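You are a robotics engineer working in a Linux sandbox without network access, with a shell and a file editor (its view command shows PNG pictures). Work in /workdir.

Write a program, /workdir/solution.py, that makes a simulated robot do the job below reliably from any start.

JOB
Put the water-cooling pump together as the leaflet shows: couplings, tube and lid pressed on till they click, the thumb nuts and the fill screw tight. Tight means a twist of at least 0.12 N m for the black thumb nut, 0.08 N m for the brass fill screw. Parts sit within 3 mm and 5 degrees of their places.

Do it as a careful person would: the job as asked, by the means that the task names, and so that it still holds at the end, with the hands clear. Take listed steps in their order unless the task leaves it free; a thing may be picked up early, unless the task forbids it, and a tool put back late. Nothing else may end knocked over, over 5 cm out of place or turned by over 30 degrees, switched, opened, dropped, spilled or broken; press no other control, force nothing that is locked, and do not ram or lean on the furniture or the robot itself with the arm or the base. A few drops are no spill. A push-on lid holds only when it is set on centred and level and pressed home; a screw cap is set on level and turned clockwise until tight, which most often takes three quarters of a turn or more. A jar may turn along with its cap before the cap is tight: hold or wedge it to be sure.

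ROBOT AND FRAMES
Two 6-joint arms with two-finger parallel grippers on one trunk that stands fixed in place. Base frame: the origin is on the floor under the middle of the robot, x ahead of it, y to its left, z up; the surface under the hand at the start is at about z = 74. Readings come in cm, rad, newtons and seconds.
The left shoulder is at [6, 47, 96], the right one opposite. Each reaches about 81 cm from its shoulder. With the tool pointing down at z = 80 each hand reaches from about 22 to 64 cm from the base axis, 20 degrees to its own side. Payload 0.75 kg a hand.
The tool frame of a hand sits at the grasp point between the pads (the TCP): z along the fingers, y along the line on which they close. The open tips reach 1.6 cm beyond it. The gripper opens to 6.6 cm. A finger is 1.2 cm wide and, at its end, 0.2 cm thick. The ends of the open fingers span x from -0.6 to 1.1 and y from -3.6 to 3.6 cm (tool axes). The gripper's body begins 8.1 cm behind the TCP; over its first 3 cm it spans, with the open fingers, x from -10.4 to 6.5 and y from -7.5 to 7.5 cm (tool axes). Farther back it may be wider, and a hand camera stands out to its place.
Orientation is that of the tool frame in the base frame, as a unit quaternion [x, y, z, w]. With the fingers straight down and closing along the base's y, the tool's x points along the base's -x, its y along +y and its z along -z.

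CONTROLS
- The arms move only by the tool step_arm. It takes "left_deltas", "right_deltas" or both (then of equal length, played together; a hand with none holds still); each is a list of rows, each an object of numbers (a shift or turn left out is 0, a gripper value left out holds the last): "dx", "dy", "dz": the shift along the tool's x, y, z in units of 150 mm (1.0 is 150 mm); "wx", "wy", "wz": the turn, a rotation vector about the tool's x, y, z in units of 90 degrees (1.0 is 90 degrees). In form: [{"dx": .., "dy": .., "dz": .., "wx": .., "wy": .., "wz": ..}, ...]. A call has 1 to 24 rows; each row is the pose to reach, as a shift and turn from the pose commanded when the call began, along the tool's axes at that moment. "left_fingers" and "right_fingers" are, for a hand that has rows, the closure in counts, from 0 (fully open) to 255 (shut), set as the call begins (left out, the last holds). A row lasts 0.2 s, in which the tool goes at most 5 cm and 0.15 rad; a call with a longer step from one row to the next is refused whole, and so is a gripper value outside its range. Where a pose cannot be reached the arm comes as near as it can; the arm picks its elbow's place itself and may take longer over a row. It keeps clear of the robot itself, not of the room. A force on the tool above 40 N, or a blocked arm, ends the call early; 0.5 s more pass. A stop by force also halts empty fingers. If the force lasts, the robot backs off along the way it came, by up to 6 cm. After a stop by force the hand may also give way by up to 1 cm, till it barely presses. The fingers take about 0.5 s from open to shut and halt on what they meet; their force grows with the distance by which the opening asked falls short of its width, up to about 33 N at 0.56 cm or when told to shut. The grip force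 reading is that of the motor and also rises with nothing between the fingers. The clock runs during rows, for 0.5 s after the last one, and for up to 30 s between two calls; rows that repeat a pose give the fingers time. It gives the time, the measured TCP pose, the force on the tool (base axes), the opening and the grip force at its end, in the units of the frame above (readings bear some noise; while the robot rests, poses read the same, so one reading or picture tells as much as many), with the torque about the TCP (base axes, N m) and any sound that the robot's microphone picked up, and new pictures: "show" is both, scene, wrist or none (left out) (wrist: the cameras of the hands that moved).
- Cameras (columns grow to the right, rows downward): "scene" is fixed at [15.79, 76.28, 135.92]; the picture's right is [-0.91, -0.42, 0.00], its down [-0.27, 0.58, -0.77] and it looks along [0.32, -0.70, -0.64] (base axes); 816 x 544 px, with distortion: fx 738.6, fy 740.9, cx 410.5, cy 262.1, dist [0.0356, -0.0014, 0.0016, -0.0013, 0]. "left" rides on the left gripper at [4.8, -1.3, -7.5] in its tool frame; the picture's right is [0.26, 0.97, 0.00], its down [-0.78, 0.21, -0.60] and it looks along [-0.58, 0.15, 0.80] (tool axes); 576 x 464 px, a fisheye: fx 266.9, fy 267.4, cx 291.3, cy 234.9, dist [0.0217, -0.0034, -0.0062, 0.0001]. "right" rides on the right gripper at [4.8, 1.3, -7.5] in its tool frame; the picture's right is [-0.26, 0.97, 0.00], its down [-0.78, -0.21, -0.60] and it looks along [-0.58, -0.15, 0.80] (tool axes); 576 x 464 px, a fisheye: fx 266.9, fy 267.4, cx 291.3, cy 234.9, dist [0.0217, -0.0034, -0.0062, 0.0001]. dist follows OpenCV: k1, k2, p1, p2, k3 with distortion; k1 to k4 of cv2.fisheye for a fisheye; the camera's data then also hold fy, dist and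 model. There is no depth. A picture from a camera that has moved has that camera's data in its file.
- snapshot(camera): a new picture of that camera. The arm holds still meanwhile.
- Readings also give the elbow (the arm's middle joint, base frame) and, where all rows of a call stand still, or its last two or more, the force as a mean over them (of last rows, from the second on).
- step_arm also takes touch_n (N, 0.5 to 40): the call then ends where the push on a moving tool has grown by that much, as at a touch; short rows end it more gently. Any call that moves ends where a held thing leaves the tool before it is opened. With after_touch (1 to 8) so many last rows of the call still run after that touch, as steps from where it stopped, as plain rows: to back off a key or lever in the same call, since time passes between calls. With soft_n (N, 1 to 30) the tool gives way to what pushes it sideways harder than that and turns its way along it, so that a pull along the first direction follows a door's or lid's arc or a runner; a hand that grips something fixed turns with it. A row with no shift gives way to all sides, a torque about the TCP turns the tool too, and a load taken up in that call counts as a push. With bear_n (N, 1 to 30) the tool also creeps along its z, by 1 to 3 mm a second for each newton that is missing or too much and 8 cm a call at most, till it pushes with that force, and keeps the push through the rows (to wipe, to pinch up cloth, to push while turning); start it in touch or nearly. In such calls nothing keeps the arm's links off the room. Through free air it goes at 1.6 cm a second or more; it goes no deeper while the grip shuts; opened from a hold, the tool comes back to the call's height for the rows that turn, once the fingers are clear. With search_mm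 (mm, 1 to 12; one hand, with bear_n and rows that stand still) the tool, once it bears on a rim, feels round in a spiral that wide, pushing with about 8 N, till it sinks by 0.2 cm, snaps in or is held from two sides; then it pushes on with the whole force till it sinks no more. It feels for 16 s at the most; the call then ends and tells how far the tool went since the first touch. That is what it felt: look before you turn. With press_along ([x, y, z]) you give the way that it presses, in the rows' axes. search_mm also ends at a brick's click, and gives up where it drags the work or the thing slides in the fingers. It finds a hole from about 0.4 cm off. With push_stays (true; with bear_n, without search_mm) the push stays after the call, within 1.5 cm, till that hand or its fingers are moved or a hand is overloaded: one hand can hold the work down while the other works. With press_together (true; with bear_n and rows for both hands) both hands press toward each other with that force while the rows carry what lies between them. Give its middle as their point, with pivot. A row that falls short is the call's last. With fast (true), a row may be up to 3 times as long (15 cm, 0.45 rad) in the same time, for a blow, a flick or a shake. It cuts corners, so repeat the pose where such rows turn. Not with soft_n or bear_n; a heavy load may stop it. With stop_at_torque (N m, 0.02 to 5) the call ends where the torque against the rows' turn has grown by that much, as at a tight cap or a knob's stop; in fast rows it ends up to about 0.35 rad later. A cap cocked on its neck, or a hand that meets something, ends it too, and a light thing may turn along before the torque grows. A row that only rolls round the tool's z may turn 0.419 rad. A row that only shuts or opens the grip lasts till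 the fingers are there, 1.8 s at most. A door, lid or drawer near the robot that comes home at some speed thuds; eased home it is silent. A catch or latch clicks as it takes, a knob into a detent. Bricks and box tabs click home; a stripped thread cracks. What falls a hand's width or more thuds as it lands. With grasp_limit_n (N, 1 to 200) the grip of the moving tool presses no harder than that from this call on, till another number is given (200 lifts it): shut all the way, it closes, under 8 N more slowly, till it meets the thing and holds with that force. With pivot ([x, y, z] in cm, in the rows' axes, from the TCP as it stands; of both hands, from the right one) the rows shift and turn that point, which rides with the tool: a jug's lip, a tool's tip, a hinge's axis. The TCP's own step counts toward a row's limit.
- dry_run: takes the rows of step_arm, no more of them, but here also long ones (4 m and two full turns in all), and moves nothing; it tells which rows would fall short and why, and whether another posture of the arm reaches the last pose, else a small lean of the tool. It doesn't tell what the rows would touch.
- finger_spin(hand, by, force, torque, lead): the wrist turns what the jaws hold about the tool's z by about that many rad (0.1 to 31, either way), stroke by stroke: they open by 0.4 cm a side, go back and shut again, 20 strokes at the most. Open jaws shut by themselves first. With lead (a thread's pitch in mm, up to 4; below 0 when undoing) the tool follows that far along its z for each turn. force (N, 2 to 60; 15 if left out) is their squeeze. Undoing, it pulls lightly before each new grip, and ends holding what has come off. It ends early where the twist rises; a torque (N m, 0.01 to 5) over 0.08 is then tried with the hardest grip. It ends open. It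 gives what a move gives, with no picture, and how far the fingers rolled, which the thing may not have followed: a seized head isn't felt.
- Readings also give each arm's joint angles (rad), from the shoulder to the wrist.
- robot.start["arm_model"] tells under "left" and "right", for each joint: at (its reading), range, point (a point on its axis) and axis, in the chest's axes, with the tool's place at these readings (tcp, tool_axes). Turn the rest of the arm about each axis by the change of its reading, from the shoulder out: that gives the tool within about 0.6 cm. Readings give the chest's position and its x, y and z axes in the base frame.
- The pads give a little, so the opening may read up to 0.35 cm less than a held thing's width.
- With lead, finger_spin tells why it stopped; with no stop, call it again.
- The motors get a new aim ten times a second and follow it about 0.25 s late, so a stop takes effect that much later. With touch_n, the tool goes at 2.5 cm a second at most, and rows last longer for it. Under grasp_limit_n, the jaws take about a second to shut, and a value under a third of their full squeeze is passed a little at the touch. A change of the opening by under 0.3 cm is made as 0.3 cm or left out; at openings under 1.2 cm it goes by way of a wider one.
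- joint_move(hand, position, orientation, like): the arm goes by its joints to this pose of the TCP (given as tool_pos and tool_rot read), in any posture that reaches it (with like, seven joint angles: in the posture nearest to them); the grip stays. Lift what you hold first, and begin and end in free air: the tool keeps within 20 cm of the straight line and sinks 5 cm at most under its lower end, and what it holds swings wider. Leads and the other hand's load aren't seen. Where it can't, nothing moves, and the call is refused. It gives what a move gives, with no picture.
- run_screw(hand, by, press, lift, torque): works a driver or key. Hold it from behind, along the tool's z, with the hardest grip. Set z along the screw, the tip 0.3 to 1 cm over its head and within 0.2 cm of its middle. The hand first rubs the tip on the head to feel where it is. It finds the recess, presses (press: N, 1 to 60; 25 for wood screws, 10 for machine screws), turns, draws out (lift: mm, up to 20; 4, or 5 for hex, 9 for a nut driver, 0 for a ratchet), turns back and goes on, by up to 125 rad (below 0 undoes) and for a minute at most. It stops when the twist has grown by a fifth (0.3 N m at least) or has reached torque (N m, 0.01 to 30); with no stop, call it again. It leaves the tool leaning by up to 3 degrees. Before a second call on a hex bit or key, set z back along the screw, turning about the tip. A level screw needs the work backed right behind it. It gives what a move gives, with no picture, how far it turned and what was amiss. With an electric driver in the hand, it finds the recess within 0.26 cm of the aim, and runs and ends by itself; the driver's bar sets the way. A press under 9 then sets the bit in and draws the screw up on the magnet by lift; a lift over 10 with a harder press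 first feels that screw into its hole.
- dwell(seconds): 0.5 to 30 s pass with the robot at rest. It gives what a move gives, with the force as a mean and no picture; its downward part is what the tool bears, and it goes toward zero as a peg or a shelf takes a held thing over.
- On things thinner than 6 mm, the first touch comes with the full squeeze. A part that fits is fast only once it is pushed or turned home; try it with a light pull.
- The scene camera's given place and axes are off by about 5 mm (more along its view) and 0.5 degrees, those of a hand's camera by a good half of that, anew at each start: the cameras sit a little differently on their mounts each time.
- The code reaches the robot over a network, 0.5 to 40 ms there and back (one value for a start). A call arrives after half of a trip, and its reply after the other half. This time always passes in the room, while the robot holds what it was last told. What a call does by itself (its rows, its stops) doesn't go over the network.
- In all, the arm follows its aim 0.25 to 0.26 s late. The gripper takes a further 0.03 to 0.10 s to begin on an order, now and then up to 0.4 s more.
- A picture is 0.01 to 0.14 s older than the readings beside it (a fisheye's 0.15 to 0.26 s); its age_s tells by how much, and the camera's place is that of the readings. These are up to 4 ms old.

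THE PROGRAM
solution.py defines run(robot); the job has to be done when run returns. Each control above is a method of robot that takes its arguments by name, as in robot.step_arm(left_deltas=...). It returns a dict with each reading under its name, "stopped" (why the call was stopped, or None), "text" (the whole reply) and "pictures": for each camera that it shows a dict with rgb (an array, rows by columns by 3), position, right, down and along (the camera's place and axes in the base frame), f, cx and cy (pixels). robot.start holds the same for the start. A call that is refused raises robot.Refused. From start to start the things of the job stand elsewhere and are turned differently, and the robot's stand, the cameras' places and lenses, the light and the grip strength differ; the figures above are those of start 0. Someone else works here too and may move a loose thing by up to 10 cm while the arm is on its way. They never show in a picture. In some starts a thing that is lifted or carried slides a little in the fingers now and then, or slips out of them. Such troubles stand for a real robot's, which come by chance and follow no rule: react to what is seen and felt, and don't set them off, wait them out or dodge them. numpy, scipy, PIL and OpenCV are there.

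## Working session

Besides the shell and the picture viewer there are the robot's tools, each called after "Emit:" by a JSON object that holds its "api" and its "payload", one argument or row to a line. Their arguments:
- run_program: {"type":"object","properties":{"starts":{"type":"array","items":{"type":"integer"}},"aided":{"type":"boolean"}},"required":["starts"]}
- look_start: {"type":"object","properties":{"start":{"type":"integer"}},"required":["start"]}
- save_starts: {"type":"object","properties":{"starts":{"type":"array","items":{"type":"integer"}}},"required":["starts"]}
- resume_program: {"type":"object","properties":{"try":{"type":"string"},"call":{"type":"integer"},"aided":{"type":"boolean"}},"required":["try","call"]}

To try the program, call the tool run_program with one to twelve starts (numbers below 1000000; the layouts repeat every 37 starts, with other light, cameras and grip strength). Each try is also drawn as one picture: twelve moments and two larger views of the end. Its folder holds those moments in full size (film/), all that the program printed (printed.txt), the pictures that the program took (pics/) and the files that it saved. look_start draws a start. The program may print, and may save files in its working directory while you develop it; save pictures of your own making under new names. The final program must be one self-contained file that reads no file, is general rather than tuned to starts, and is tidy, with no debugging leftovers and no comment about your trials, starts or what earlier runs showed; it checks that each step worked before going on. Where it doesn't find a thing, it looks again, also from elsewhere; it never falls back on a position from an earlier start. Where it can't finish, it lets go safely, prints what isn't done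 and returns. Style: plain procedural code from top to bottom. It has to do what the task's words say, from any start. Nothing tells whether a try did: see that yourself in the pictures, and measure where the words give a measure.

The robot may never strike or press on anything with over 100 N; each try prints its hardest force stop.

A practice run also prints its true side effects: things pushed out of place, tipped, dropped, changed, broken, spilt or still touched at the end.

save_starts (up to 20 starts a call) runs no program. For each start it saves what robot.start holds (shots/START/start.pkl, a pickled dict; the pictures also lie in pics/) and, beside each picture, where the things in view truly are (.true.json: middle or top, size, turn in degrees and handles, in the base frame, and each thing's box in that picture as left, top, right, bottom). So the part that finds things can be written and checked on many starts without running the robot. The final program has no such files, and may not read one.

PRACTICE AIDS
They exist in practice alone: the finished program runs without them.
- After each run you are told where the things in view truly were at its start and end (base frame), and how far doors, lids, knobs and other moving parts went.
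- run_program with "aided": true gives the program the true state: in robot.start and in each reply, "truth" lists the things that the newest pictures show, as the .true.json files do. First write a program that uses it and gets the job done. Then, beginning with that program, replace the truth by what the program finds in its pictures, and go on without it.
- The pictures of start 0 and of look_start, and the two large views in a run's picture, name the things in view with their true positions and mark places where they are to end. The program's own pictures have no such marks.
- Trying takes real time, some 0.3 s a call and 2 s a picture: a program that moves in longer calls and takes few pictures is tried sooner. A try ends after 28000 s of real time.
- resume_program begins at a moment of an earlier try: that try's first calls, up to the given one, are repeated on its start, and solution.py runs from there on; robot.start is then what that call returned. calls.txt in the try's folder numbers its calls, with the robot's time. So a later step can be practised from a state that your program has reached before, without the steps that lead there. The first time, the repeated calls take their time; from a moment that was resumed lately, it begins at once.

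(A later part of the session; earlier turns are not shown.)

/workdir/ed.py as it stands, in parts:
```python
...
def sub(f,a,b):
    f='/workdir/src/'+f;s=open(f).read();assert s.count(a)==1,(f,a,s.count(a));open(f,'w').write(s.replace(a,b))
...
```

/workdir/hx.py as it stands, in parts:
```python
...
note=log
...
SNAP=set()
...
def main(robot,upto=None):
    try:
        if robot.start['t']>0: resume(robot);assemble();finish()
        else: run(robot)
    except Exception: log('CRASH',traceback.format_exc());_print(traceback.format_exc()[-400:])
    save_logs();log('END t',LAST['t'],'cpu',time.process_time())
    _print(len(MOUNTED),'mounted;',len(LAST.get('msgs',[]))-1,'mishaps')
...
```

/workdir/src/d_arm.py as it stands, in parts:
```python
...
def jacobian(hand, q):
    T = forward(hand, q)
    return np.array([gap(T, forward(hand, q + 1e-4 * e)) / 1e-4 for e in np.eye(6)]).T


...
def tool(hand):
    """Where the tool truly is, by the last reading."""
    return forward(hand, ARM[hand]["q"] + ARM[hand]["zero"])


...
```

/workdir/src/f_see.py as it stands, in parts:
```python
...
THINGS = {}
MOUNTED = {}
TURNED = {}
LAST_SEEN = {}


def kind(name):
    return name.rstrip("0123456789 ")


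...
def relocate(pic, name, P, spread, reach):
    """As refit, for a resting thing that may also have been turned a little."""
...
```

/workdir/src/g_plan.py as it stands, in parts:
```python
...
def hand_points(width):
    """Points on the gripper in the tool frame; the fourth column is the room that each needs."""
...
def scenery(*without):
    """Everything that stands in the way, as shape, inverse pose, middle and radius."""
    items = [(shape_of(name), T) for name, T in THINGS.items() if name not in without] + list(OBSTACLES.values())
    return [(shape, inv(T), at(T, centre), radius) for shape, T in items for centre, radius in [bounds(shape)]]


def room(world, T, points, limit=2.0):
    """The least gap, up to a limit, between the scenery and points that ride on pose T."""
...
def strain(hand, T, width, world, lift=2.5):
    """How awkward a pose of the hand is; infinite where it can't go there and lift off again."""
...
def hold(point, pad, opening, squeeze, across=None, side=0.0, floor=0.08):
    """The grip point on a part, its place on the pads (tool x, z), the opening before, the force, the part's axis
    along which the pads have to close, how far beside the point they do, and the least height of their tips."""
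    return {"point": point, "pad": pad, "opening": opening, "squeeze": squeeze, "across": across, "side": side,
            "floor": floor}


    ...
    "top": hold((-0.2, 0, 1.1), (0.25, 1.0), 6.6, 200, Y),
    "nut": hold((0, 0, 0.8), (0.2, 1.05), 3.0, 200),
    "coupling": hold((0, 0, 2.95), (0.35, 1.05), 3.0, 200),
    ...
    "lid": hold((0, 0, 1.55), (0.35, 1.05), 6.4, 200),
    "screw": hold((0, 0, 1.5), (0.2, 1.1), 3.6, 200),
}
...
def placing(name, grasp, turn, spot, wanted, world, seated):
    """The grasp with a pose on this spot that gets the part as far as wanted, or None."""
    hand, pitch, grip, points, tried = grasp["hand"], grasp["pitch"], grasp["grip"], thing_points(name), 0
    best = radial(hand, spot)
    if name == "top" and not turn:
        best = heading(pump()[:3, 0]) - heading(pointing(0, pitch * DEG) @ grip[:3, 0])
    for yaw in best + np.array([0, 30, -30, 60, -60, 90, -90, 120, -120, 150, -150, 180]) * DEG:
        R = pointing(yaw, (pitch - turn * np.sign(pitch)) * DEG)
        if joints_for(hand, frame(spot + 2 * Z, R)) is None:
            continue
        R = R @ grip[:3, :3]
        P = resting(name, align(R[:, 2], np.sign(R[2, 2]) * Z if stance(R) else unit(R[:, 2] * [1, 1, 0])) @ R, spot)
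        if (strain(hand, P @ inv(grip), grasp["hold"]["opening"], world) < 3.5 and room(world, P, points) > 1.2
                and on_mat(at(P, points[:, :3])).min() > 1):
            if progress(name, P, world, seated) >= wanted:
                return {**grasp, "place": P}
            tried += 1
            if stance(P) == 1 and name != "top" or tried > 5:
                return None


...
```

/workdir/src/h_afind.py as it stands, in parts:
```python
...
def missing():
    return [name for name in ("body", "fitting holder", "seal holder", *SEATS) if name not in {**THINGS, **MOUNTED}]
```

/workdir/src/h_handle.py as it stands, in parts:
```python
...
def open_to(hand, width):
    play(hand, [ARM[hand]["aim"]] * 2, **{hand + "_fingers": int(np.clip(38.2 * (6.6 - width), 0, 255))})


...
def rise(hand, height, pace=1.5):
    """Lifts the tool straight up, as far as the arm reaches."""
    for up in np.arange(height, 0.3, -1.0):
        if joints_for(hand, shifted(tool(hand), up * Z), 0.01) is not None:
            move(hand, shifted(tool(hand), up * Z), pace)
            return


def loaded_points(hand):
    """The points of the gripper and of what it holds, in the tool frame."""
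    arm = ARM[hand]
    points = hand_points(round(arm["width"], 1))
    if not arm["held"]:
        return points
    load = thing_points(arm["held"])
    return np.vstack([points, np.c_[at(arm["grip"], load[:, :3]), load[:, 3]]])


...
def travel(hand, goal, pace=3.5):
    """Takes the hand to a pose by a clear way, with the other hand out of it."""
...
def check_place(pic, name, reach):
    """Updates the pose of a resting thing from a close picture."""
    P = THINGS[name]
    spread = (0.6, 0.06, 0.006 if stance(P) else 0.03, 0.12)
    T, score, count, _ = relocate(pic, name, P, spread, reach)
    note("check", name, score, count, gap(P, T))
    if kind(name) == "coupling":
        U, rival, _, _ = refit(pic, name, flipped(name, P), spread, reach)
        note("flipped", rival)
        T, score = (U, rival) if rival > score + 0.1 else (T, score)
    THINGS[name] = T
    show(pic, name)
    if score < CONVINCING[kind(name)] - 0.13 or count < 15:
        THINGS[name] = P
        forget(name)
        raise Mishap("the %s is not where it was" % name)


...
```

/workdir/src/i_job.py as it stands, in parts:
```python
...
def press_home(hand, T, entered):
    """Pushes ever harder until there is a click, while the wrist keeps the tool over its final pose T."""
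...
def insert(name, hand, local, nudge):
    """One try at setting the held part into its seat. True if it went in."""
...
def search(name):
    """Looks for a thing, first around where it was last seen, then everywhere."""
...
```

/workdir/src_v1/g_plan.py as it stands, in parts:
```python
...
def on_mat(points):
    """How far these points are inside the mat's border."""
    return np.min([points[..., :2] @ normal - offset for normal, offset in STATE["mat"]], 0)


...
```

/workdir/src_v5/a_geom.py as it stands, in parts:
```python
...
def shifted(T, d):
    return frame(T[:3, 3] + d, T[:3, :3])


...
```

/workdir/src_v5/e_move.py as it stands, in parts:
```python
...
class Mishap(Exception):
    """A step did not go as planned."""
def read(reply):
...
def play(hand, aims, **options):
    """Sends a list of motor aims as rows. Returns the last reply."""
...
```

```bash
cd /workdir; cat src/i_job.py
```

```text
# ---------------------------------------------------------------- mounting

# Heights over the seat: where a part is lined up, where it is lowered to, and what shows that it went in.
DESCENT = {"impeller": (0.7, 0.12, 0.5), "ring": (1.1, 1.1, 9), "top": (3.15, 1.9, 2.4), "nut": (1.0, 0.2, 9),
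           "coupling": (1.15, 0.6, 0.7), "strainer": (1.4, 0.1, 0.6), "tube": (1.35, 0.2, 0.6), "lid": (1.2, 0.45, 0.7),
           "screw": (1.1, 0.45, 9)}
# The angle through which a thread runs, its length, and the torques to be met in turn; at the second it is tight.
THREADS = {"nut": (38.0, 0.46, (0.05, 0.13, 0.15, 0.18)), "screw": (30.4, 0.74, (0.04, 0.09, 0.105, 0.12))}
COVERS = {"top": ("impeller", "ring"), "tube": ("strainer",)}
ROLL = 2.83
NUDGES = [(0, 0), (0, 0), (0.12, 0), (-0.12, 0), (0, 0.12), (0, -0.12), (0.22, 0), (-0.22, 0)]


def check_pump(pic, reach):
    """Updates the pump's pose from a picture. False if it isn't where it was."""
    seek = relocate if reach > 20 else refit
    T, score, count, _ = seek(pic, "body", level(THINGS["body"]), (0.4, 0.06, 0.003, 0.03), reach)
    note("pump", score, count, gap(THINGS["body"], T))
    if score > 0.55 and count > 25:
        THINGS["body"] = T
    return score > 0.55 and count > 25


def follow_pump(pic, reach):
    if not (check_pump(pic, reach) or check_pump(pic, 40)):
        forget("body")
        raise Mishap("the pump is not where it was")


def offset(name):
    """How far a part is from its seat, in the pump's axes."""
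    return at(inv(THINGS["body"]), THINGS[name][:3, 3]) - SEATS[name]


def give_up(name, hand, reason):
    """Takes the held part off the pump and puts it on the table, to start afresh."""
    rise(hand, HOVER[kind(name)] + 1.2 - offset(name)[2], 1.0)
    put_away(hand)
    raise Mishap(reason % name)


def check_hold(name, hand, pic):
    """Makes sure that the part is still held so that it can be mounted."""
    seen_well = check_grip(hand, pic)
    planned, grip = ARM[hand]["plan"]["grip"], ARM[hand]["grip"]
    askew = angle_between(planned[:3, 2], grip[:3, 2]) > (4 if kind(name) in THREADED else 8) * DEG
    if askew or norm(gap(planned, grip)[:3]) > 1.2 or not seen_well:
        give_up(name, hand, "the %s has slid in the fingers")


def approach(name, hand):
    """Brings the held part over its seat. Returns the pose on the pump that it is to get."""
    poses = seat_poses(name, hand, ARM[hand]["grip"], scenery(name))
    pose = next((p["pose"] for p in poses[:8] if arm_gets_there(hand, holding(hand, p["pose"]))), None)
    if pose is None:
        give_up(name, hand, "the hand can't take the %s to its seat")
    local, clear = inv(THINGS["body"]) @ pose, (HOVER[kind(name)] + 1.2) * Z
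    over, found = shifted(holding(hand, pose), clear), []
    views = [lifted(hand, over, over[2, 3] + (3.5 if name == "tube" else 0.5))]
    if name == "top":
        beside = [shifted(over, y * over[:3, 1]) for y in (7, -7)]
        views = sorted((T for T in beside if strain(hand, T, 6.6, scenery(name), 0) < np.inf),
                       key=lambda T: norm(gap(tool(hand), T)[:3]))
    for T in views:
        travel(hand, over if T is None else T)
        pic = look(hand)
        check_hold(name, hand, pic)
        follow_pump(pic, 14)
        found.append(THINGS["body"])
    if len(found) > 1:
        THINGS["body"] = twisted(found[0], gap(*found) / 2, found[0][:3, 3])
    over = shifted(holding(hand, THINGS["body"] @ local), clear)
    if norm(gap(tool(hand), over)[:2]) > 0.6:
        travel(hand, over)
    return local


def over_seat(hand, local, height, nudge):
    return shifted(holding(hand, THINGS["body"] @ local), height * Z + tool(hand)[:3, :2] @ nudge)


def line_up(name, hand, local, height, nudge, tolerance=0.07):
    """Holds the part at this height over its seat, centred by what the camera shows."""
    for _ in range(4):
        settle(hand, over_seat(hand, local, height, nudge), tolerance)
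        pic = look(hand)
        check_hold(name, hand, pic)
        if name != "top":
            check_pump(pic, 0)
        miss = norm((over_seat(hand, local, height, nudge) @ ARM[hand]["grip"] - THINGS[name])[:2, 3])
        seen("lined", name)
        if miss < tolerance:
            break
    show(pic, name, "body")
    if miss > 0.6:
        give_up(name, hand, "the %s can't be lined up")


def sink(name, hand, height):
    """Lowers the held part to a height over its seat. Returns the height that it gets to."""
    move(hand, shifted(tool(hand), (height - offset(name)[2]) * Z), 0.5)
    check_width(hand)
    seen("sunk", name)
    return offset(name)[2]


def press_home(hand, T, entered):
    """Pushes ever harder until there is a click, while the wrist keeps the tool over its final pose T."""
    arm = ARM[hand]
    for force in np.arange(1, 34, 1.5):
        here = shifted(tool(hand), -0.06 * Z)
        aim, miss = pressing(hand, here, force), gap(here, T)
        if miss[2] > 0.9 or force > 12 and -miss[2] > entered:
            break
        steer = np.linalg.solve(jacobian(hand, arm["q"] + arm["zero"])[:2, 3:5], miss[:2])
        aim[3:5] += steer + np.clip(steer / 0.002, -1, 1) * FRICTION[3:5]
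        play(hand, [aim] * 2)
        note("  push", force, T[:3, :3].T @ gap(T, tool(hand))[:3], arm["force"])
        if STATE["clicked"] or norm(arm["force"]) > 34:
            break
    play(hand, [arm["q"] - SAG] * 2)
    return STATE["clicked"]


def press_lid(hand, local):
    """Lets go of the lid, which stands in the tube, and pushes it home with the fingertips."""
    R, head = tool(hand)[:3, :3], at(THINGS["body"] @ local, SHAPES["lid"][-1]["z"][1] * Z)
    T = frame(head - R @ [0.35, 0, 1.6], R)
    release(hand, MOUNTING["lid"]["opening"])
    move(hand, shifted(T, 1.5 * Z), 0.7)
    open_to(hand, 3.0)
    settle(hand, shifted(T, 1.0 * Z))
    move(hand, shifted(T, 0.4 * Z), 0.5)
    if not press_home(hand, T, 1.0):
        raise Mishap("the lid does not click")
    return True


def roll(hand, by, rate, **options):
    """Rolls the wrist by this angle. Returns how far it got, and whether a torque stopped it."""
    arm = ARM[hand]
    start, count = arm["q"][5], min(24, int(abs(by) / rate) + 1)
    rows = [{"wz": float(by * (k + 1) / count / (90 * DEG))} for k in range(count)]
    stopped = call("step_arm", **{hand + "_deltas": rows}, **options)["stopped"]
    arm["aim"] = arm["q"].copy() if stopped else arm["aim"] + by * np.eye(6)[5]
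    return arm["q"][5] - start, "torque" in (stopped or "")


def resists(hand):
    """Whether a thread holds the part in the fingers against a light pull."""
    before = tool(hand)
    move(hand, shifted(before, 0.55 * Z), 0.5)
    note("pulled", gap(before, tool(hand))[:3], ARM[hand]["force"])
    held = tool(hand)[2, 3] - before[2, 3] < 0.28
    move(hand, before, 0.5)
    return held


def insert(name, hand, local, nudge):
    """One try at setting the held part into its seat. True if it went in."""
    part = kind(name)
    start, depth, entered = DESCENT[part]
    if offset(name)[2] > HOVER[part] > start + 1:
        line_up(name, hand, local, HOVER[part], (0, 0), 0.25)
    line_up(name, hand, local, start, nudge)
    reached = sink(name, hand, depth) if depth < start else start
    if part in PRESSED:
        done = STATE["clicked"] or press_home(hand, over_seat(hand, local, 0, nudge), entered)
        if part == "lid" and not done and offset(name)[2] < entered:
            done = press_lid(hand, local)
        seen("clicked", name, done)
    elif part in THREADED:
        turned = roll(hand, ROLL - ARM[hand]["aim"][5], 0.3, stop_at_torque=0.08)[0]
        check_width(hand)
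        done = resists(hand)
        seen("threaded", name, done)
        if done:
            TURNED[name] = turned
    else:
        done = reached < entered and (part != "top" or sink(name, hand, -0.2) < 0.22)
    if not done:
        rise(hand, start + 0.4 - offset(name)[2], 0.5)
    return done


def centre_ring(hand, pic):
    """While the ring hangs on the collar, nudges it to the middle between the fingers. Returns the last picture."""
    for _ in range(4):
        follow_pump(pic, 6)
        seat, world = at(THINGS["body"], SEATS["ring"]), scenery("ring")
        P, score, _, _ = refit(pic, "ring", frame(seat), (0.3, 0.25, 0.1, 0.02), 8)
        THINGS["ring"] = P
        seen("hangs", "ring", score, P[:3, 2])
        if score < 0.5 or norm(P[:2, 2]) + 0.2 * (P[2, 3] - seat[2]) < 0.065:
            break
        low = unit(P[:3, 2] * [1, 1, 0])
        T = min((frame(seat - 0.1 * low - R @ [0.35, 0, 1.7], R) for R in map(pointing, YAWS)),
                key=lambda T: strain(hand, shifted(T, 0.3 * Z), 6.2, world) + 6 * abs(T[:3, 0] @ low))
        open_to(hand, 6.2)
        travel(hand, shifted(T, 1.8 * Z))
        settle(hand, shifted(T, 0.6 * Z), 0.1)
        move(hand, shifted(tool(hand), (T[2, 3] - tool(hand)[2, 3]) * Z), 0.5)
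        open_to(hand, 4.85)
        seen("squeezed", "ring", gap(T, tool(hand))[:3], ARM[hand]["width"])
        open_to(hand, 6.2)
        pic = step_back(hand, "ring")
    return pic


def sits(hand, pic, name):
    """Whether the picture shows the part on its seat. If not, it counts as lost."""
    MOUNTED.pop(name, None)
    if name == "ring":
        pic = centre_ring(hand, pic)
    follow_pump(pic, 6)
    P = THINGS["body"] @ frame(SEATS[name])
    score = refit(pic, name, P, (0.08, 0.04, 0.015, 0.01))[1]
    THINGS[name], rival, _, _ = refit(pic, name, P, (0.3, 0.25, 0.1, 0.02), 8)
    seen("left", name, score, rival, THINGS[name][:3, 2])
    show(pic, name, "body")
    forget(name)
    if score > max(CONVINCING[kind(name)] - 0.15, rival - 0.15):
        MOUNTED[name] = np.array(SEATS[name], float)
    return name in MOUNTED


def mount(name, hand):
    part, STATE["clicked"] = kind(name), False
    local = approach(name, hand)
    try:
        if not any(insert(name, hand, local, nudge) for nudge in NUDGES):
            give_up(name, hand, "the %s does not go in")
    except Mishap:
        if not (part in PRESSED and STATE["clicked"] or name in TURNED):
            raise
    release(hand, {"ring": 0.9, "impeller": 4.4}.get(part, MOUNTING[part]["opening"]))
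    THINGS[name] = THINGS["body"] @ local
    seen("released", name)
    if part in PRESSED + THREADED:
        MOUNTED[name] = np.array(SEATS[name], float)
        del THINGS[name]
        if part in PRESSED:
            rise(hand, 1.5, 0.7)
    elif not sits(hand, step_back(hand, name), name):
        raise Mishap("the %s does not sit right" % name)


def regrip(name, hand, pad):
    """Shuts the fingers afresh on a part that its thread holds. False if they miss it."""
    grip, R = MOUNTING[kind(name)], pointing(heading(-tool(hand)[:3, 0]))
    follow_pump(look(hand), 6)
    settle(hand, frame(at(THINGS["body"], MOUNTED[name] + grip["point"]) - R @ [pad, 0, grip["pad"][1]], R), 0.12)
    shut(hand, 200)
    return abs(ARM[hand]["width"] - 2 * SHAPES[kind(name)][-1]["r"]) < 0.4


def screw_down(name):
    """Turns a part that its thread holds, in long strokes while it runs freely, then in short ones until tight."""
    (angle, length, torques), grip = THREADS[kind(name)], MOUNTING[kind(name)]
    point = at(THINGS["body"], MOUNTED[name] + grip["point"])
    hand = min(seat_hands(name, THINGS["body"]) or HANDS, key=lambda h: norm(tool(h)[:3, 3] - point))
    arm, stops, beyond = ARM[hand], 0, 0
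    if norm(tool(hand)[:3, 3] - point) > 2:
        travel(hand, frame(point + 4 * Z, pointing(radial(hand, point))))
        open_to(hand, grip["opening"])
        follow_pump(look(hand), 14)
    for _ in range(30):
        left = angle - TURNED[name]
        MOUNTED[name] = SEATS[name] + length * max(0, left) / angle * Z
        free = left > 0.7 and not stops
        by = min(left - 0.3, 2 * ROLL) if free else 0.55
        if arm["aim"][5] + by > ROLL:
            roll(hand, -ROLL - arm["aim"][5], 0.41)
        if regrip(name, hand, 0.05 if free else 0.22):
            turned, stopped = roll(hand, by, 0.4 if free else 0.125, stop_at_torque=torques[stops])
            TURNED[name] += turned
            stops = stops + stopped if stopped or left < 1.5 else 0
            beyond += stops > 1
            seen("stroke", name, TURNED[name] / 2 / np.pi, turned, stops, arm["width"])
        release(hand, grip["opening"])
        if stops == len(torques) or beyond > 4:
            MOUNTED[name] = np.array(SEATS[name], float)
            del TURNED[name]
            return rise(hand, 2.0, 1.0)
    if not (regrip(name, hand, 0.35) and resists(hand)):
        THINGS[name] = THINGS["body"] @ frame(SEATS[name] + length * Z)
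        del MOUNTED[name], TURNED[name]
        STATE["loose"] = name
    release(hand, grip["opening"])
    raise Mishap("the %s does not get tight" % name)


# ---------------------------------------------------------------- the job

def survey_poses():
    return [(hand, frame((x, side * y, z), pointing(side * yaw * DEG, pitch * DEG)))
            for hand, side in zip(HANDS, (1, -1)) for x, y, z, yaw, pitch in SURVEY]


def wake(start):
    for hand in HANDS:
        read_arm_model(start, hand)
    read(start)
    for hand in HANDS:
        ARM[hand]["aim"] = ARM[hand]["q"] - SAG


def survey():
    """Looks the table over with both hands, learns their errors and finds the things."""
    shots = []
    for hand, T in survey_poses():
        if STATE.get("busy") != hand:
            move(other(hand), home(other(hand)), 3.5, arc=True)
            STATE["busy"] = hand
        with contextlib.suppress(Mishap):
            move(hand, T, 3.5, arc=True)
            shots.append(shoot(hand))
    for hand in HANDS:
        find_mount(hand, [shot for shot in shots if shot["hand"] == hand])
    pics = [develop(shot) for shot in shots]
    calibrate(pics)
    map_table(pics)
    inventory(pics, 3)


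def search(name):
    """Looks for a thing, first around where it was last seen, then everywhere."""
    busy, pics = STATE["busy"], []
    centre = LAST_SEEN[name][:3, 3] * [1, 1, 0] + TABLE * Z if name in LAST_SEEN else np.array([40, 0, TABLE])
    points = centre + np.array([r * way(yaw) for r in (3, 7, 11) for yaw in YAWS])
    views = sorted(survey_poses(), key=lambda v: -(in_view(*v, points) / np.linalg.norm(points - v[1][:3, 3], axis=1)).sum())
    yaws = radial(busy, centre) + np.array([0, -70, 70]) * DEG
    views[:0] = [(busy, frame(centre - 3 * way(yaw), pointing(yaw))) for yaw in yaws]
    floor = TABLE + 13 + 7 * (name == "body" and "strainer" in MOUNTED)
    rise(busy, floor - tool(busy)[2, 3])
    for count, (hand, T) in enumerate(views, 1):
        held, poses = ARM[hand]["held"], (lifted(hand, T, floor + up) for up in (0, 4, 8, 12))
        T = next((U for U in poses if U is not None and from_trunk(U) > 0.5
                  and room(scenery(held), U, loaded_points(hand)) > 1.5), None)
        if T is not None:
            travel(hand, T)
            if not held and ARM[hand]["width"] < 6.4:
                open_to(hand, 6.6)
            pics.append(look(hand))
            pics[-1]["free"][covered(pics[-1], [(shape_of(held), THINGS[held])] if held else [])] = 0
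        if count in (3, 7, 13, len(views)):
            gone = {thing: THINGS.pop(thing) for thing in list(THINGS) if count > 3 and is_gone(pics, thing)}
            inventory(pics, 3 if count > 3 else 1)
            THINGS.update({**gone, **THINGS})
            if name in THINGS:
                return
    raise Mishap("the %s is nowhere to be seen" % name)


def recover():
    """Brings the hands to rest, clear of the work, after a mishap."""
    hand = STATE["busy"]
    arm = ARM[hand]
    play(hand, [arm["q"] - SAG] * 5)
    name = arm["held"]
    if name and arm["width"] < 0.15:
        forget(name)
    elif name == "body" or name and "body" in THINGS and norm(offset(name) / [0.4, 0.4, DESCENT[kind(name)][0] - 0.4]) < 1:
        release(hand, arm["plan"]["opening"])
    elif name:
        arm["girth"] = arm["width"]
    elif arm["width"] < 2.4:
        open_to(hand, arm["width"] + 1.2)
    rise(hand, 3)


def review(name):
    """Goes to look whether a part that nothing holds is on its seat."""
    seat = at(THINGS["body"], SEATS[name])
    hand = min(HANDS, key=lambda h: stretch(h, seat))
    yaw, height = radial(hand, seat), {"strainer": 9.5, "top": 7}.get(name, 4.5)
    travel(hand, lifted(hand, frame(seat - 2 * way(yaw), pointing(yaw)), seat[2] + height))
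    open_to(hand, 6.6)
    return sits(hand, look(hand), name)


def take_stock(name):
    """After a mishap: carries on with a part that has got onto its seat, or checks the loose ones that it will cover."""
    P = THINGS[name]
    if not on_seat(name, P):
        for part in COVERS.get(name, ()) if middle(name)[2] < TABLE + 5 else ():
            if not review(part):
                raise Mishap("the %s has left its seat" % part)
    elif kind(name) in THREADED and STATE.pop("loose", None) != name:
        MOUNTED[name], TURNED[name] = np.array(SEATS[name], float), 0.0
        del THINGS[name]
    elif kind(name) not in THREADED + PRESSED and not review(name):
        THINGS[name] = P


def install(name, again):
    """One attempt at a step of the leaflet."""
    if "body" not in THINGS:
        search("body")
    for hand in HANDS:
        if ARM[hand]["held"]:
            put_away(hand)
    if name not in THINGS and name not in MOUNTED:
        search(name)
    if again and name in THINGS:
        take_stock(name)
    if not STATE.get("placed") or pump_cost(THINGS["body"]) == np.inf:
        place_pump(False)
        STATE["placed"] = True
    if name not in MOUNTED:
        mount(name, bring(name))
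    if name in TURNED:
        screw_down(name)


def undone():
    return [name for name in SEATS if name not in MOUNTED or name in TURNED]


def assemble():
    attempts = dict.fromkeys(SEATS, 0)
    while undone() and attempts[undone()[0]] < 8:
        name = undone()[0]
        mark(name)
        attempts[name] += 1
        try:
            install(name, attempts[name] > 1)
        except Mishap as mishap:
            print("%s: %s" % (name, mishap))
            with contextlib.suppress(Mishap):
                recover()


def run(robot):
    STATE["robot"] = robot
    wake(robot.start)
    survey()
    assemble()
    finish()


def finish():
    for hand in HANDS:
        with contextlib.suppress(Mishap):
            if ARM[hand]["held"]:
                put_away(hand)
    with contextlib.suppress(Mishap):
        travel(STATE["busy"], home(STATE["busy"]))
    print("Not done: " + ", ".join(undone()) if undone() else "The pump is assembled.")
```

```bash
cd /workdir; cat ed.py; cat pl.py; cat > e_tmp.py <<'EOF'
from ed import *
sub('g_plan.py','"nut": hold((0, 0, 0.8), (0.2, 1.05), 3.0, 200),','"nut": hold((0, 0, 0.95), (0.2, 1.05), 3.0, 200),')
sub('g_plan.py','"screw": hold((0, 0, 1.5), (0.2, 1.1), 3.6, 200),','"screw": hold((0, 0, 1.65), (0.2, 1.1), 3.6, 200),')
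EOF
grep -n "6\.6\|6\.4" src/*.py
```

```text
import re
def sub(f,a,b):
    f='/workdir/src/'+f;s=open(f).read();assert s.count(a)==1,(f,a,s.count(a));open(f,'w').write(s.replace(a,b))
def swap(f,name,new):
    f='/workdir/src/'+f;s=open(f).read();i=s.index('\ndef %s('%name)+1;m=re.search(r'\n\n\n|\n\Z',s[i:]);open(f,'w').write(s[:i]+new.strip('\n')+s[i+m.start():])
"""Planner-only simulation: pl.py 'range(37)' K   (K = random displacements tried per part)"""
import hx,st,sys,copy
from hx import *
P_=hx._print
def from_truth(L):
    out={}
    for t in L:
        k=KIND.get(t['name'])
        if not k: continue
        n=k
        if k in('nut','coupling'): n=f"{k} {1+sum(kind(x)==k for x in out)}"
        if t['tilt']<45: T=frame(t['centre'][:2]+[75.33 if k=='ring' else 74],spin(t['yaw']*DEG))
        else:
            R=align(Z,way((t['yaw']+(-90 if k=='tube' else 0))*DEG));T=resting(n,R,np.array(t['centre']))
        out[n]=T
    return out
def rough_mat(L=()):
    c=THINGS['fitting holder'][:3,3] if 'fitting holder' in THINGS else np.array([40,-18])
    p=np.array([T[:3,3] for T in THINGS.values()]);x,y=CELLS[...,0],CELLS[...,1]
    STATE['mat']=np.min([x-(p[:,0].min()-3),y-(c[1]-17),c[1]+58-y,80-x],0).astype(np.float32)
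    OBSTACLES.clear();lf=[t for t in L if t['name']=='leaflet']
    a=(lf[0]['yaw']+90)*DEG if lf else 0;foot=np.r_[lf[0]['centre'][:2],74]-9.65*way(a) if lf else np.array([max(p[:,0].max()+3,c[0]+26),c[1]+18,74])
    OBSTACLES['leaflet']=(LEAFLET,frame(foot,spin(a)@nod(30*DEG)))
def setup(s):
    d=pickle.load(open(f'shots/{s}/start.pkl','rb'));THINGS.clear();MOUNTED.clear();FAILED.clear();STATE.pop('placed',0)
    for h in HANDS: read_arm_model(d,h)
    L=st.things(s);THINGS.update(from_truth(L));rough_mat(L)
O=[]
def fake():
    hx.arm_gets_there=lambda h,T:True
    hx.note=lambda *a:None
    def take(n,plan): ARM[plan['hand']]['held']=n;STATE['plan']=plan
    def set_down(plan):
        h,P=plan['hand'],plan['place']
        n=ARM[h]['held'];O.append((n[:3] if n!=STATE['cur'] else '')+'.'+h[0]+('^' if stance(P)>stance(THINGS[n]) else '')+('~' if plan['skew'] else '')+('*' if plan['hold'] is not MOVING[kind(n)] else ''));THINGS[n]=P;ARM[h]['held']=None
    def slide_pump(plan): O.append(f" {THINGS['body'][:2,3].round()}->{plan['place'][:2,3]}{plan['hand'][0]}{plan['pitch']} {gap(THINGS['body'],plan['place'])[5]/DEG:.0f}deg");THINGS['body']=plan['place']
    def shove(plan): O.append('>'+plan['name'][:3]);THINGS[plan['name']]=plan['place']
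    hx.take,hx.set_down,hx.slide_pump,hx.shove=take,set_down,slide_pump,shove
def displace(n,rs):
    for _ in range(50):
        P=twisted(THINGS[n],np.r_[rs.uniform(4,10)*way(rs.uniform(0,6.28)),0,0,rs.normal(0,.1)],middle(n))
        if room(scenery(n),P,thing_points(n))>0.3 and middle(n,P)[0]>19: return P
    return THINGS[n]
def fetch(n):
    h=hx.bring(n);O.append(h[0].upper());ARM[h]['held']=None
def sim(s,K=0):
    setup(s);t0=time.time();O.clear();STATE['cur']='';O.append(f"L{s} ");rs=np.random.RandomState(s);bad=[]
    try: hx.place_pump(False)
    except Mishap as e: O.append(str(e))
    O.append(f" c{pump_cost(THINGS['body']):.1f} [{time.time()-t0:.0f}s]")
    for n in SEATS if pump_cost(THINGS['body'])<np.inf else ():
        STATE['cur']=n
        if n not in THINGS: O.append(' ?');continue
        for k in range(K if n!='ring' and n not in('nut 2','nut 3','nut 4') else 0):
            keep,m=dict(THINGS),len(O);THINGS[n]=displace(n,rs);case=(s,n,dict(THINGS),dict(MOUNTED))
            try: fetch(n)
            except Mishap as e: bad.append(f"{n}{middle(n,case[2][n])[:2].round()}");pickle.dump(case,open(f'ck/bad_{s}_{n}_{k}.pkl','wb'))
            THINGS.clear();THINGS.update(keep);del O[m:]
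        O.append(' '+n[0]);case=(s,n,dict(THINGS),dict(MOUNTED))
        try: fetch(n)
        except Mishap as e: O.append('FAIL');pickle.dump(case,open(f'ck/bad_{s}_{n}_x.pkl','wb'))
        THINGS.pop(n);MOUNTED[n]=np.array(SEATS[n],float)
    P_(''.join(O),bad,f'{time.time()-t0:.0f}s',flush=True)
def load(f):
    s,n,T,M=pickle.load(open(f,'rb'));setup(s);THINGS.clear();THINGS.update(T);MOUNTED.update(M);STATE['cur']=n;O.clear();return n
if __name__=='__main__':
    fake()
    for s in eval(sys.argv[1]): sim(s,int(sys.argv[2]))
src/d_arm.py:6:OPEN = 6.6
src/g_plan.py:109:    "top": hold((-0.2, 0, 1.1), (0.25, 1.0), 6.6, 200, Y),
src/g_plan.py:114:    "lid": hold((0, 0, 1.55), (0.35, 1.05), 6.4, 200),
src/g_plan.py:118:    **MOUNTING, "body": hold((0, 0, 3.0), (0.35, 0.5), 6.6, 200, Y),
src/g_plan.py:123:    "body": [hold((x, 0, 3.0), (0.35, 0.5), 6.6, 200, Y) for x in (-5, -3, 3, 5)],
src/g_plan.py:124:    "top": [hold((x, 0, 1.1), (0.25, 1.0), 6.6, 200, Y) for x in (-2.5, 2.5)]
src/g_plan.py:182:            opening = min(6.6, grip["opening"] + abs(skew) / 30)
src/g_plan.py:410:            effort = max(strain(grasp["hand"], T @ inv(B) @ grasp["tool"], 6.6, walls) for T in path[::-2])
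src/h_handle.py:5:    play(hand, [ARM[hand]["aim"]] * 2, **{hand + "_fingers": int(np.clip(38.2 * (6.6 - width), 0, 255))})
src/h_handle.py:115:        if worth > best[0] and strain(hand, U, 6.6, world, 0) < np.inf:
src/h_handle.py:207:    if ARM[hand]["width"] < 6.4:
src/h_handle.py:208:        open_to(hand, 6.6)
src/h_handle.py:217:    if plan["opening"] < 6.4:
src/h_handle.py:258:    open_to(hand, 6.6)
src/h_handle.py:355:        release(hand, 6.6)
src/i_job.py:63:        views = sorted((T for T in beside if strain(hand, T, 6.6, scenery(name), 0) < np.inf),
src/i_job.py:343:            if not held and ARM[hand]["width"] < 6.4:
src/i_job.py:344:                open_to(hand, 6.6)
src/i_job.py:379:    open_to(hand, 6.6)
```

```bash
cd /workdir; ls runs | tail -8; grep -n -B12 -A6 "227" runs/047_start13/log.txt | cut -c1-220 | head -60; cat solution.py
```

```text
046_start20
046_start25
046_start3
046_start33
047_start13
047_start14
047_start16
047_start17
113- 173 stroke nut 1 [ 0.   -0.    0.39] 1.55 4.09 1 1.4 TRUE [-0.    0.06  0.36] tilt 0 yaw -199 ERR [-0.    0.06 -0.03] left
114- 176 pump 0.81 690 [ 0.24 -0.06 -0.07  0.    0.    0.04]
115- 180 stroke nut 1 [ 0.   -0.    0.34] 1.64 0.54 0 1.4 TRUE [ 0.02 -0.04  0.26] tilt 0 yaw -228 ERR [-0.04 -0.03 -0.08] left
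116- 184 pump 0.79 578 [-0.47  0.14  0.04 -0.   -0.   -0.01]
117- 188 stroke nut 1 [ 0.   -0.    0.34] 2.54 5.66 0 1.4 TRUE [0.   0.05 0.26] tilt 0 yaw -198 ERR [ 0.04  0.01 -0.08] left
118- 192 pump 0.78 523 [-0.22  0.02 -0.    0.   -0.    0.03]
119- 198 stroke nut 1 [-0.    0.    0.27] 3.44 5.65 0 1.4 TRUE [0.01 0.04 0.16] tilt 0 yaw -154 ERR [ 0.03  0.02 -0.11] left
120- 202 pump 0.78 533 [-0.11  0.09  0.   -0.    0.    0.02]
121- 208 stroke nut 1 [-0.  -0.   0.2] 4.33 5.64 0 1.4 TRUE [0.02 0.03 0.06] tilt 0 yaw -109 ERR [ 0.03  0.03 -0.14] left
122- 212 pump 0.74 457 [ 0.02  0.1  -0.02  0.    0.    0.01]
123- 218 stroke nut 1 [-0.    0.    0.13] 4.42 0.51 1 1.4 TRUE [ 0.05 -0.07  0.06] tilt 0 yaw -132 ERR [ 0.01  0.08 -0.07] left
124- 221 pump 0.77 299 [-0.08  0.15  0.06 -0.   -0.    0.  ]
125: 227 stroke nut 1 [-0.   -0.    0.12] 4.5 0.55 0 1.4 TRUE [ 0.06 -0.08  0.06] tilt 0 yaw -163 ERR [ 0.06  0.08 -0.06] left
126- 231 pump 0.83 457 [-0.14 -0.12 -0.06 -0.   -0.    0.01]
127- 237 stroke nut 1 [ 0.   -0.    0.12] 5.4 5.65 0 1.37 TRUE [0.04 0.02 0.06] tilt 0 yaw -111 ERR [ 0.02  0.04 -0.06] left
128- 241 pump 0.77 452 [-0.03  0.05  0.    0.    0.    0.  ]
129- 247 stroke nut 1 [-0.   -0.    0.05] 5.72 1.99 1 1.37 TRUE [ 0.04  0.02 -0.04] tilt 0 yaw -219 ERR [ 0.   -0.04 -0.09] left
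130- 250 pump 0.86 578 [ 0.4   0.36 -0.03 -0.    0.    0.01]
131- 256 stroke nut 1 [-0.    0.    0.02] 5.81 0.54 0 1.4 TRUE [ 0.04  0.02 -0.04] tilt 0 yaw -250 ERR [-0.02 -0.04 -0.06] left
--
315- 693 pump 0.79 399 [-0.06 -0.11  0.02  0.    0.   -0.  ]
316- 699 stroke screw [0.   0.   0.02] 4.8 0.54 1 2.02 TRUE [-0.02 -0.27  0.14] tilt 1 yaw 34 ERR [-0.02 -0.27  0.12] left
317- 702 pump 0.76 413 [ 0.03 -0.11 -0.02  0.   -0.   -0.01]
318- 708 stroke screw [0.   0.   0.01] 4.84 0.25 2 2.02 TRUE [-0.06 -0.18  0.14] tilt 1 yaw 20 ERR [-0.02 -0.19  0.13] left
319- 711 pump 0.76 424 [-0.05 -0.02  0.02  0.   -0.   -0.  ]
320- 717 stroke screw [ 0. -0.  0.] 4.88 0.25 3 2.02 TRUE [-0.06 -0.18  0.14] tilt 1 yaw 8 ERR [-0.06 -0.18  0.14] left
321- 720 pump 0.78 438 [ 0.01 -0.07  0.03 -0.   -0.    0.02]
322- 726 stroke screw [-0.  0.  0.] 4.89 0.06 4 2.02 TRUE [-0.04  0.08  0.04] tilt 0 yaw 7 ERR [0.08 0.03 0.04] left
323- 730 pump 0.75 431 [-0.16  0.08 -0.03  0.    0.    0.  ]
324- 736 stroke screw [-0. -0.  0.] EXTRA (np.float64(0.5344930076883325), False) 0.01 0.48 32.7 2.02 TRUE [-0.04  0.08  0.04] tilt 0 yaw 7 ERR [ 0.08 -0.01  0.04] left
325- 740 pump 0.81 585 [ 0.36  0.22  0.01 -0.    0.   -0.01]
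326- 746 stroke screw [ 0.  0. -0.] EXTRA (np.float64(0.5294733980937819), False) -0.04 0.36 33.0 2.04 TRUE [-0.04  0.04  0.14] tilt 0 yaw 7 ERR [0.03 0.05 0.14] left
327: 748   > ['stopped in row 1 (left hand): the force on the tool passed its limit at 227 N (the readings are from after the stop); the commanded pose is now the measured one']
328- 748 CRASH Traceback (most recent call last):
329-  File "/workdir/hx.py", line 77, in main
330-    else: run(robot)
331-          ~~~^^^^^^^
332-  File "/workdir/src/i_job.py", line 439, in run
333-    finish()
334-    ~~~~~~^^
335-  File "solution.py", line 18, in finish
336-    seen('stroke',name,'EXTRA',t,r0[hand+'_moment'][2],r[hand+'_moment'][2],r0[hand+'_finger_force'],arm['width']);release(hand,3.6)
337-                                                                                                                   ~~~~~~~^^^^^^^^^^
338-  File "/workdir/src/h_handle.py", line 250, in release
339-    open_to(hand, width)
340-    ~~~~~~~^^^^^^^^^^^^^
341-  File "/workdir/src/h_handle.py", line 5, in open_to
342-    play(hand, [ARM[hand]["aim"]] * 2, **{hand + "_fingers": int(np.clip(38.2 * (6.6 - width), 0, 255))})
343-    ~~~~^^^^^^^^^^^^^^^^^^^^^^^^^^^^^^^^^^^^^^^^^^^^^^^^^^^^^^^^^^^^^^^^^^^^^^^^^^^^^^^^^^^^^^^^^^^^^^^^^
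344-  File "/workdir/src/e_move.py", line 59, in play
345-    raise Mishap(reply["stopped"] or "a pose is out of reach")
346:hx.Mishap: stopped in row 1 (left hand): the force on the tool passed its limit at 227 N (the readings are from after the stop); the commanded pose is now the measured one
347-
348- 748 END t 1165.7 cpu 63.53
import sys; sys.path.insert(0,'/workdir')
import hx
from hx import *
def run(robot):
    hx.SNAP.update(('sunk','stroke','clicked','released','squeezed','threaded'))
    hx.LIMIT.update(mishaps=5,t=1300)
    todo=['top','nut 1','tube','lid','screw']
    hx.undone=lambda:[n for n in todo if n not in hx.MOUNTED or n in hx.TURNED]
    hx.COVERS.clear()
    if int(robot.start['left_tool_pos'][0]*100)%2 or 1: MOUNTING['lid']['squeeze']=10
    fin=hx.finish
    def finish():
        if not hx.undone():
            name='screw';hand=STATE['busy'];arm=ARM[hand]
            for k in range(4):
                if arm['aim'][5]+.55>ROLL: roll(hand,-2,.41)
                regrip(name,hand,.22);r0=LAST['r'];t=roll(hand,.55,.125);r=LAST['r']
                seen('stroke',name,'EXTRA',t,r0[hand+'_moment'][2],r[hand+'_moment'][2],r0[hand+'_finger_force'],arm['width']);release(hand,3.6)
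            rise(hand,3)
        fin()
    hx.finish=finish
    hx.main(robot)
```

```bash
cd /workdir; cp -r src src_v6; cat > e_tmp.py <<'EOF'
from ed import *
sub('g_plan.py','"nut": hold((0, 0, 0.8), (0.2, 1.05), 3.0, 200),','"nut": hold((0, 0, 0.95), (0.2, 1.05), 3.0, 200),')
sub('g_plan.py','"screw": hold((0, 0, 1.5), (0.2, 1.1), 3.6, 200),','"screw": hold((0, 0, 1.65), (0.2, 1.1), 3.6, 200),')
for f in ('g_plan.py','h_handle.py','i_job.py'):
    p='/workdir/src/'+f;s=open(p).read();open(p,'w').write(s.replace('6.6','OPEN'))
sub('h_handle.py','''def loaded_points(hand):''','''def open_wide(hand):
    """Opens the empty hand fully, after rising to where there is room for that."""
    widths = np.arange(OPEN, ARM[hand]["width"] + 0.2, -1.0)
    if len(widths):
        points, world = np.vstack([hand_points(round(width, 1)) for width in widths]), scenery()
        rise(hand, next((up for up in range(12) if room(world, shifted(tool(hand), up * Z), points) > 0.4), 12))
        open_to(hand, OPEN)


def loaded_points(hand):''')
sub('h_handle.py','''    if ARM[hand]["width"] < 6.4:
        open_to(hand, OPEN)
    travel(hand, view_over''','''    open_wide(hand)
    travel(hand, view_over''')
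sub('h_handle.py','''    if plan["opening"] < 6.4:
        open_to(hand, plan["opening"])''','''    if plan["opening"] < OPEN - 0.2:
        open_to(hand, plan["opening"])''')
sub('h_handle.py','''+ 1.0)
    open_to(hand, OPEN)''','''+ 1.0)
    open_wide(hand)''')
sub('i_job.py','''            if not held and ARM[hand]["width"] < 6.4:
                open_to(hand, OPEN)''','''            if not held:
                open_wide(hand)''')
sub('i_job.py','''    open_to(hand, OPEN)
    return sits''','''    open_wide(hand)
    return sits''')
sub('i_job.py','''    play(hand, [arm["q"] - SAG] * 2)
    return STATE["clicked"]''','''    ease = 0.7 * np.sign(jacobian(hand, arm["q"])[2]) * FRICTION * [0, 1, 1, 0, 0, 0]
    play(hand, [arm["q"] - SAG, arm["q"] - SAG + ease, arm["q"] - SAG + ease])
    return STATE["clicked"]''')
sub('i_job.py','''    if not press_home(hand, T, 1.0):
        raise Mishap("the lid does not click")
    return True
''','''    try:
        if not press_home(hand, T, 1.0):
            raise Mishap("the lid does not click")
    finally:
        rise(hand, 1.0, 0.7)
    return True
''')
sub('g_plan.py','''        if (strain(hand, P @ inv(grip), grasp["hold"]["opening"], world) < 3.5 and room(world, P, points) > 1.2
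                and on_mat(at(P, points[:, :3])).min() > 1):''','''        T, opening = P @ inv(grip), grasp["hold"]["opening"]
        if (strain(hand, T, opening, world) < 3.5 and room(world, T, hand_points(opening)) > 0.7
                and room(world, P, points) > 1.2 and on_mat(at(P, points[:, :3])).min() > 1):''')
sub('h_handle.py','''    note("check", name, score, count, gap(P, T))
''','''    if score < CONVINCING[kind(name)]:
        looser = relocate(pic, name, P, (0.6, 0.3, 0.03, 0.12), reach)
        if looser[1] > score + 0.1:
            T, score, count, _ = looser
    note("check", name, score, count, gap(P, T))
''')
sub('i_job.py','''    if name not in THINGS and name not in MOUNTED:
        search(name)
''','''    for thing in sorted(missing(), key=lambda thing: thing != name):
        if thing in missing() and (thing == name or thing not in UNSEEN):
            UNSEEN.add(thing)
            search(thing)
            UNSEEN.remove(thing)
''')
sub('f_see.py','''LAST_SEEN = {}
''','''LAST_SEEN = {}
UNSEEN = set()
''')
EOF
python3 e_tmp.py; grep -n OPEN src/*.py | head -30
cat > solution.py <<'EOF'
import sys; sys.path.insert(0,'/workdir')
import hx
def run(robot):
    hx.SNAP.update(('sunk','stroke','clicked','released','squeezed'))
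    hx.main(robot)
EOF
(timeout 500 python3 pl.py 'range(0,37,2)' 0 > /tmp/p0.txt 2>&1 &) ; timeout 500 python3 pl.py 'range(1,37,2)' 0 > /tmp/p1.txt 2>&1; sleep 20; cat /tmp/p0.txt /tmp/p1.txt | cut -c1-200
```

```text
src/d_arm.py:6:OPEN = 6.6
src/f_see.py:98:    given, model = forward(hand, shots[0]["q"]), finger_edges(OPEN)
src/f_see.py:105:    hide_fingers(pic, T, OPEN)
src/g_plan.py:109:    "top": hold((-0.2, 0, 1.1), (0.25, 1.0), OPEN, 200, Y),
src/g_plan.py:118:    **MOUNTING, "body": hold((0, 0, 3.0), (0.35, 0.5), OPEN, 200, Y),
src/g_plan.py:123:    "body": [hold((x, 0, 3.0), (0.35, 0.5), OPEN, 200, Y) for x in (-5, -3, 3, 5)],
src/g_plan.py:124:    "top": [hold((x, 0, 1.1), (0.25, 1.0), OPEN, 200, Y) for x in (-2.5, 2.5)]
src/g_plan.py:182:            opening = min(OPEN, grip["opening"] + abs(skew) / 30)
src/g_plan.py:411:            effort = max(strain(grasp["hand"], T @ inv(B) @ grasp["tool"], OPEN, walls) for T in path[::-2])
src/h_handle.py:5:    play(hand, [ARM[hand]["aim"]] * 2, **{hand + "_fingers": int(np.clip(38.2 * (OPEN - width), 0, 255))})
src/h_handle.py:32:    widths = np.arange(OPEN, ARM[hand]["width"] + 0.2, -1.0)
src/h_handle.py:36:        open_to(hand, OPEN)
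src/h_handle.py:124:        if worth > best[0] and strain(hand, U, OPEN, world, 0) < np.inf:
src/h_handle.py:229:    if plan["opening"] < OPEN - 0.2:
src/h_handle.py:367:        release(hand, OPEN)
src/i_job.py:63:        views = sorted((T for T in beside if strain(hand, T, OPEN, scenery(name), 0) < np.inf),
L0  [40.  5.]->[33.  6.]l0 0deg c4.3 [2s] iL rL tL n.rL n.lL nL nL c.r^L c.r.r^.rL s.rL t.r^L l.lL s.rL [] 4s
L2 tub.lscr.l [39.  3.]->[33.  4.]l0 -90deg c2.1 [3s] iL rL tL nL nR n.rL nL c.l^L c.l~*.l^L sR t.l^L lR sL [] 4s
L4 imp.rnut.rtub.l [45. -6.]->[33. -4.]r0 45deg c2.5 [3s] iR rL tL nR nR nR nR c.r^R c.r^R sR t.l^.rR lR s.lR [] 5s
L6  [53. 18.]->[51. 24.]l0 22deg c5.5 [2s] iL rL tL n.rL n.rL n.rL n.rL c.r^L c.r.r^L s.rL t.l^L l.rL s.rL [] 4s
L8 tub.r [47.  1.]->[33. -4.]l0 22deg c2.2 [2s] iR rL tL nR nR nR nR c.r.r^R c.r.r^R sR t.r^R lR sR [] 3s
L10  [48.  9.]->[45. 16.]l0 22deg c4.9 [2s] i.rL rL tL n.rL nL n.rL nL c.l.l^L c.l^L s.rL t.r^L l.rL s.rL [] 4s
L12 scr.l [47. 10.]->[41. 12.]l0 68deg c4.9 [4s] iL rL tL n.rL n.rL n.rL n.rL c.l^L c.r^L s.lL t.r^L l.rL sL [] 6s
L14 cou.l^scr.r [49. -3.]->[35. -2.]r0 -22deg c2.1 [3s] iL rL tL nR nR nR nR cL c.r^R sR t.r^R lR sR [] 4s
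L16 cou.r^tub.l [50. -0.]->[33. -4.]r15 23deg c1.5 [2s] iL rL tL nR nR nR nR c.r^R cR sR t.l^R lR sR [] 3s
L18 str.rlid.l [ 43. -20.]->[33. -4.]r0 45deg c2.0 [3s] iL rL tL n.rR nR nR nR c.r.r^R c.r.r^R sR t.l^L lL sR [] 4s
L20  c3.9 [1s] iL rL tL n.lL nL n.rL nL c.l^L c.r.l^L s.rL t.r.l^L l.rL sL [] 3s
L22 cou.l [46.  1.]->[33.  0.]l0 -23deg c2.4 [2s] iR rL tL nR nR nR nR c.l^L c.r.r^R sR t.r^R lR sR [] 3s
L24  c4.7 [1s] i.lL rL tL n.rL n.rL n.rL n.rL c.l.l^L c.l.l^L sL t.r^L l.rL sL [] 2s
L26 nut.rtub.l^ [46. -2.]->[33. -4.]r0 0deg c2.6 [2s] iL rL tL nR nR n.lR nR c.r.r^R c.l.l^R sR tL l.rR sR [] 3s
L28  [55. 13.]->[47. 22.]l0 22deg c5.1 [3s] iL rL tL n.rL n.rL n.lL n.rL c.r.l^L c.r.r^L s.rL t.r^L l.rL s.rL [] 5s
L30  [38. -7.]->[29. -4.]r0 0deg c3.3 [1s] i.lL rL tL n.rR nR nR n.rR c.r^R c.r.r^R s.lL t.r^R lR sR [] 2s
L32 cou.rscr.l [46.  5.]->[35.  0.]l0 0deg c3.9 [3s] iL rL tL n.rR n.rL nR n.r.lL c.l.r^R c.r^R sR t.l^L lL sL [] 4s
L34  [45.  8.]->[39. 12.]l0 0deg c4.3 [1s] iL rL tL n.rL nL n.rL nL c.r^L c.r^L s.lL t.r.r^L l.rL s.rL [] 2s
L36  [54. 26.]->[49. 26.]l0 0deg c2.7 [2s] iL rL tL n.rL nL nL nL c.l.l^L c.l.l^L sL t.l^L l.rL sL [] 3s
L1  c2.6 [0s] iL rL tL nL nL nL nL c.r^L c.r^L s.lL t.r.l^L l.rL sL [] 2s
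L3  [37. -5.]->[31. -4.]r0 -68deg c3.8 [1s] iL rL t.l*L nR nR nR nR c.r^R c.r.r^R sR t.r^R lR sR [] 2s
L5  [52. 10.]->[41.  6.]l0 45deg c4.2 [2s] iL rL tL nL nL nR n.rL c.r.r^.lL c.r.l^L sL t.r.r^L l.rL s.rL [] 3s
L7  c4.9 [0s] iL rL tL n.rL n.rL n.rL nL c.r^L c.l.l^L sL t.r^L l.rL s.rL [] 2s
L9  c4.7 [1s] iL rL tL n.lL n.lL n.rL n.rL c.l.l^L c.r.r^L s.rL t.l.l^L l.lL sL [] 2s
L11  [46.  5.]->[43. 14.]l0 0deg c5.0 [2s] iL rL tL n.rL n.rL n.rL n.rL c.r.r^L c.r.r^L s.lL t.r.r^L lL s.rL [] 4s
L13 tub.l^ [48. 13.]->[45. 22.]l0 0deg c3.5 [5s] i.lL rL tL n.lL nL n.rL nL c.l.l^L c.r*.r^L sL tL l.rL s.lL [] 7s
L15 str.rscr.r [49. -2.]->[ 43. -12.]r0 -45deg c8.1 [1s] i.lR r.l.rR t.lR n.rR nR nR nR c.r.r^R c.r^R sR t.r.r^R lR sR [] 3s
L17 tub.r [30. -9.]->[33. -4.]r0 0deg c2.6 [1s] iL rL tL nR nR nR nR c.r^R c.r.r^R sR t.r^R lR sR [] 2s
L19  [39. -3.]->[35. -4.]r0 45deg c5.7 [1s] iR rL tL nR nR nR nR c.r^R c.r^R s.lL t.r^R l.rR sR [] 2s
L21  c3.0 [1s] iL rL t.l*L nL nL n.rL n.rL c.r^L c.r^L sL t.l.l^L l.rL s.rL [] 2s
L23 nut.r [50. -7.]->[35. -2.]r0 -45deg c3.5 [1s] iR rL tL n.rR nR nR nR c.r^R c.l^.lR sR t.r.r^R lR sR [] 3s
L25 scr.l [52.  4.]->[39.  6.]r15 0deg c4.4 [2s] iL rL tL n.r.r.lL nR n.r.r.lL nR c.r.r^.lL ctub.r.r~*.r^.r [39.  6.]->[41. 10.]l0 0deg.lL s.rL t.l^L l.rL sL [] 6s
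L27 imp.rnut.r [43. -3.]->[33. -4.]r0 45deg c2.0 [6s] iR rL tL nR nR nR nR c.r.r^R c.l.l^R sR t.r.r^R lR sR [] 7s
L29  c5.3 [0s] i.lL rL tL nL n.rL n.rL n.rL c.r^L c.r.r^L s.rL t.r^L l.rL s.rL [] 3s
L31 nut.l [54.  0.]->[47. 18.]l15 -22deg c5.0 [3s] iL rL tL nL n.rL n.rL n.lL c.l^L c.r.r^L s.rL t.r^L l.rL s.rL [] 5s
L33 imp.lcou.l^ [50.  1.]->[45. 14.]l15 0deg c6.1 [3s] iL rL tL nL n.lL n.rL nL cL c.r^L s.rL t.l^L l.rL s.rL [] 4s
L35  [45. 10.]->[43. 14.]l0 -22deg c3.5 [2s] iL rL tL nL nL n.rL n.rL c.l.l^L c.l.l^L sL t.l.l^L l.rL sL [] 4s
```

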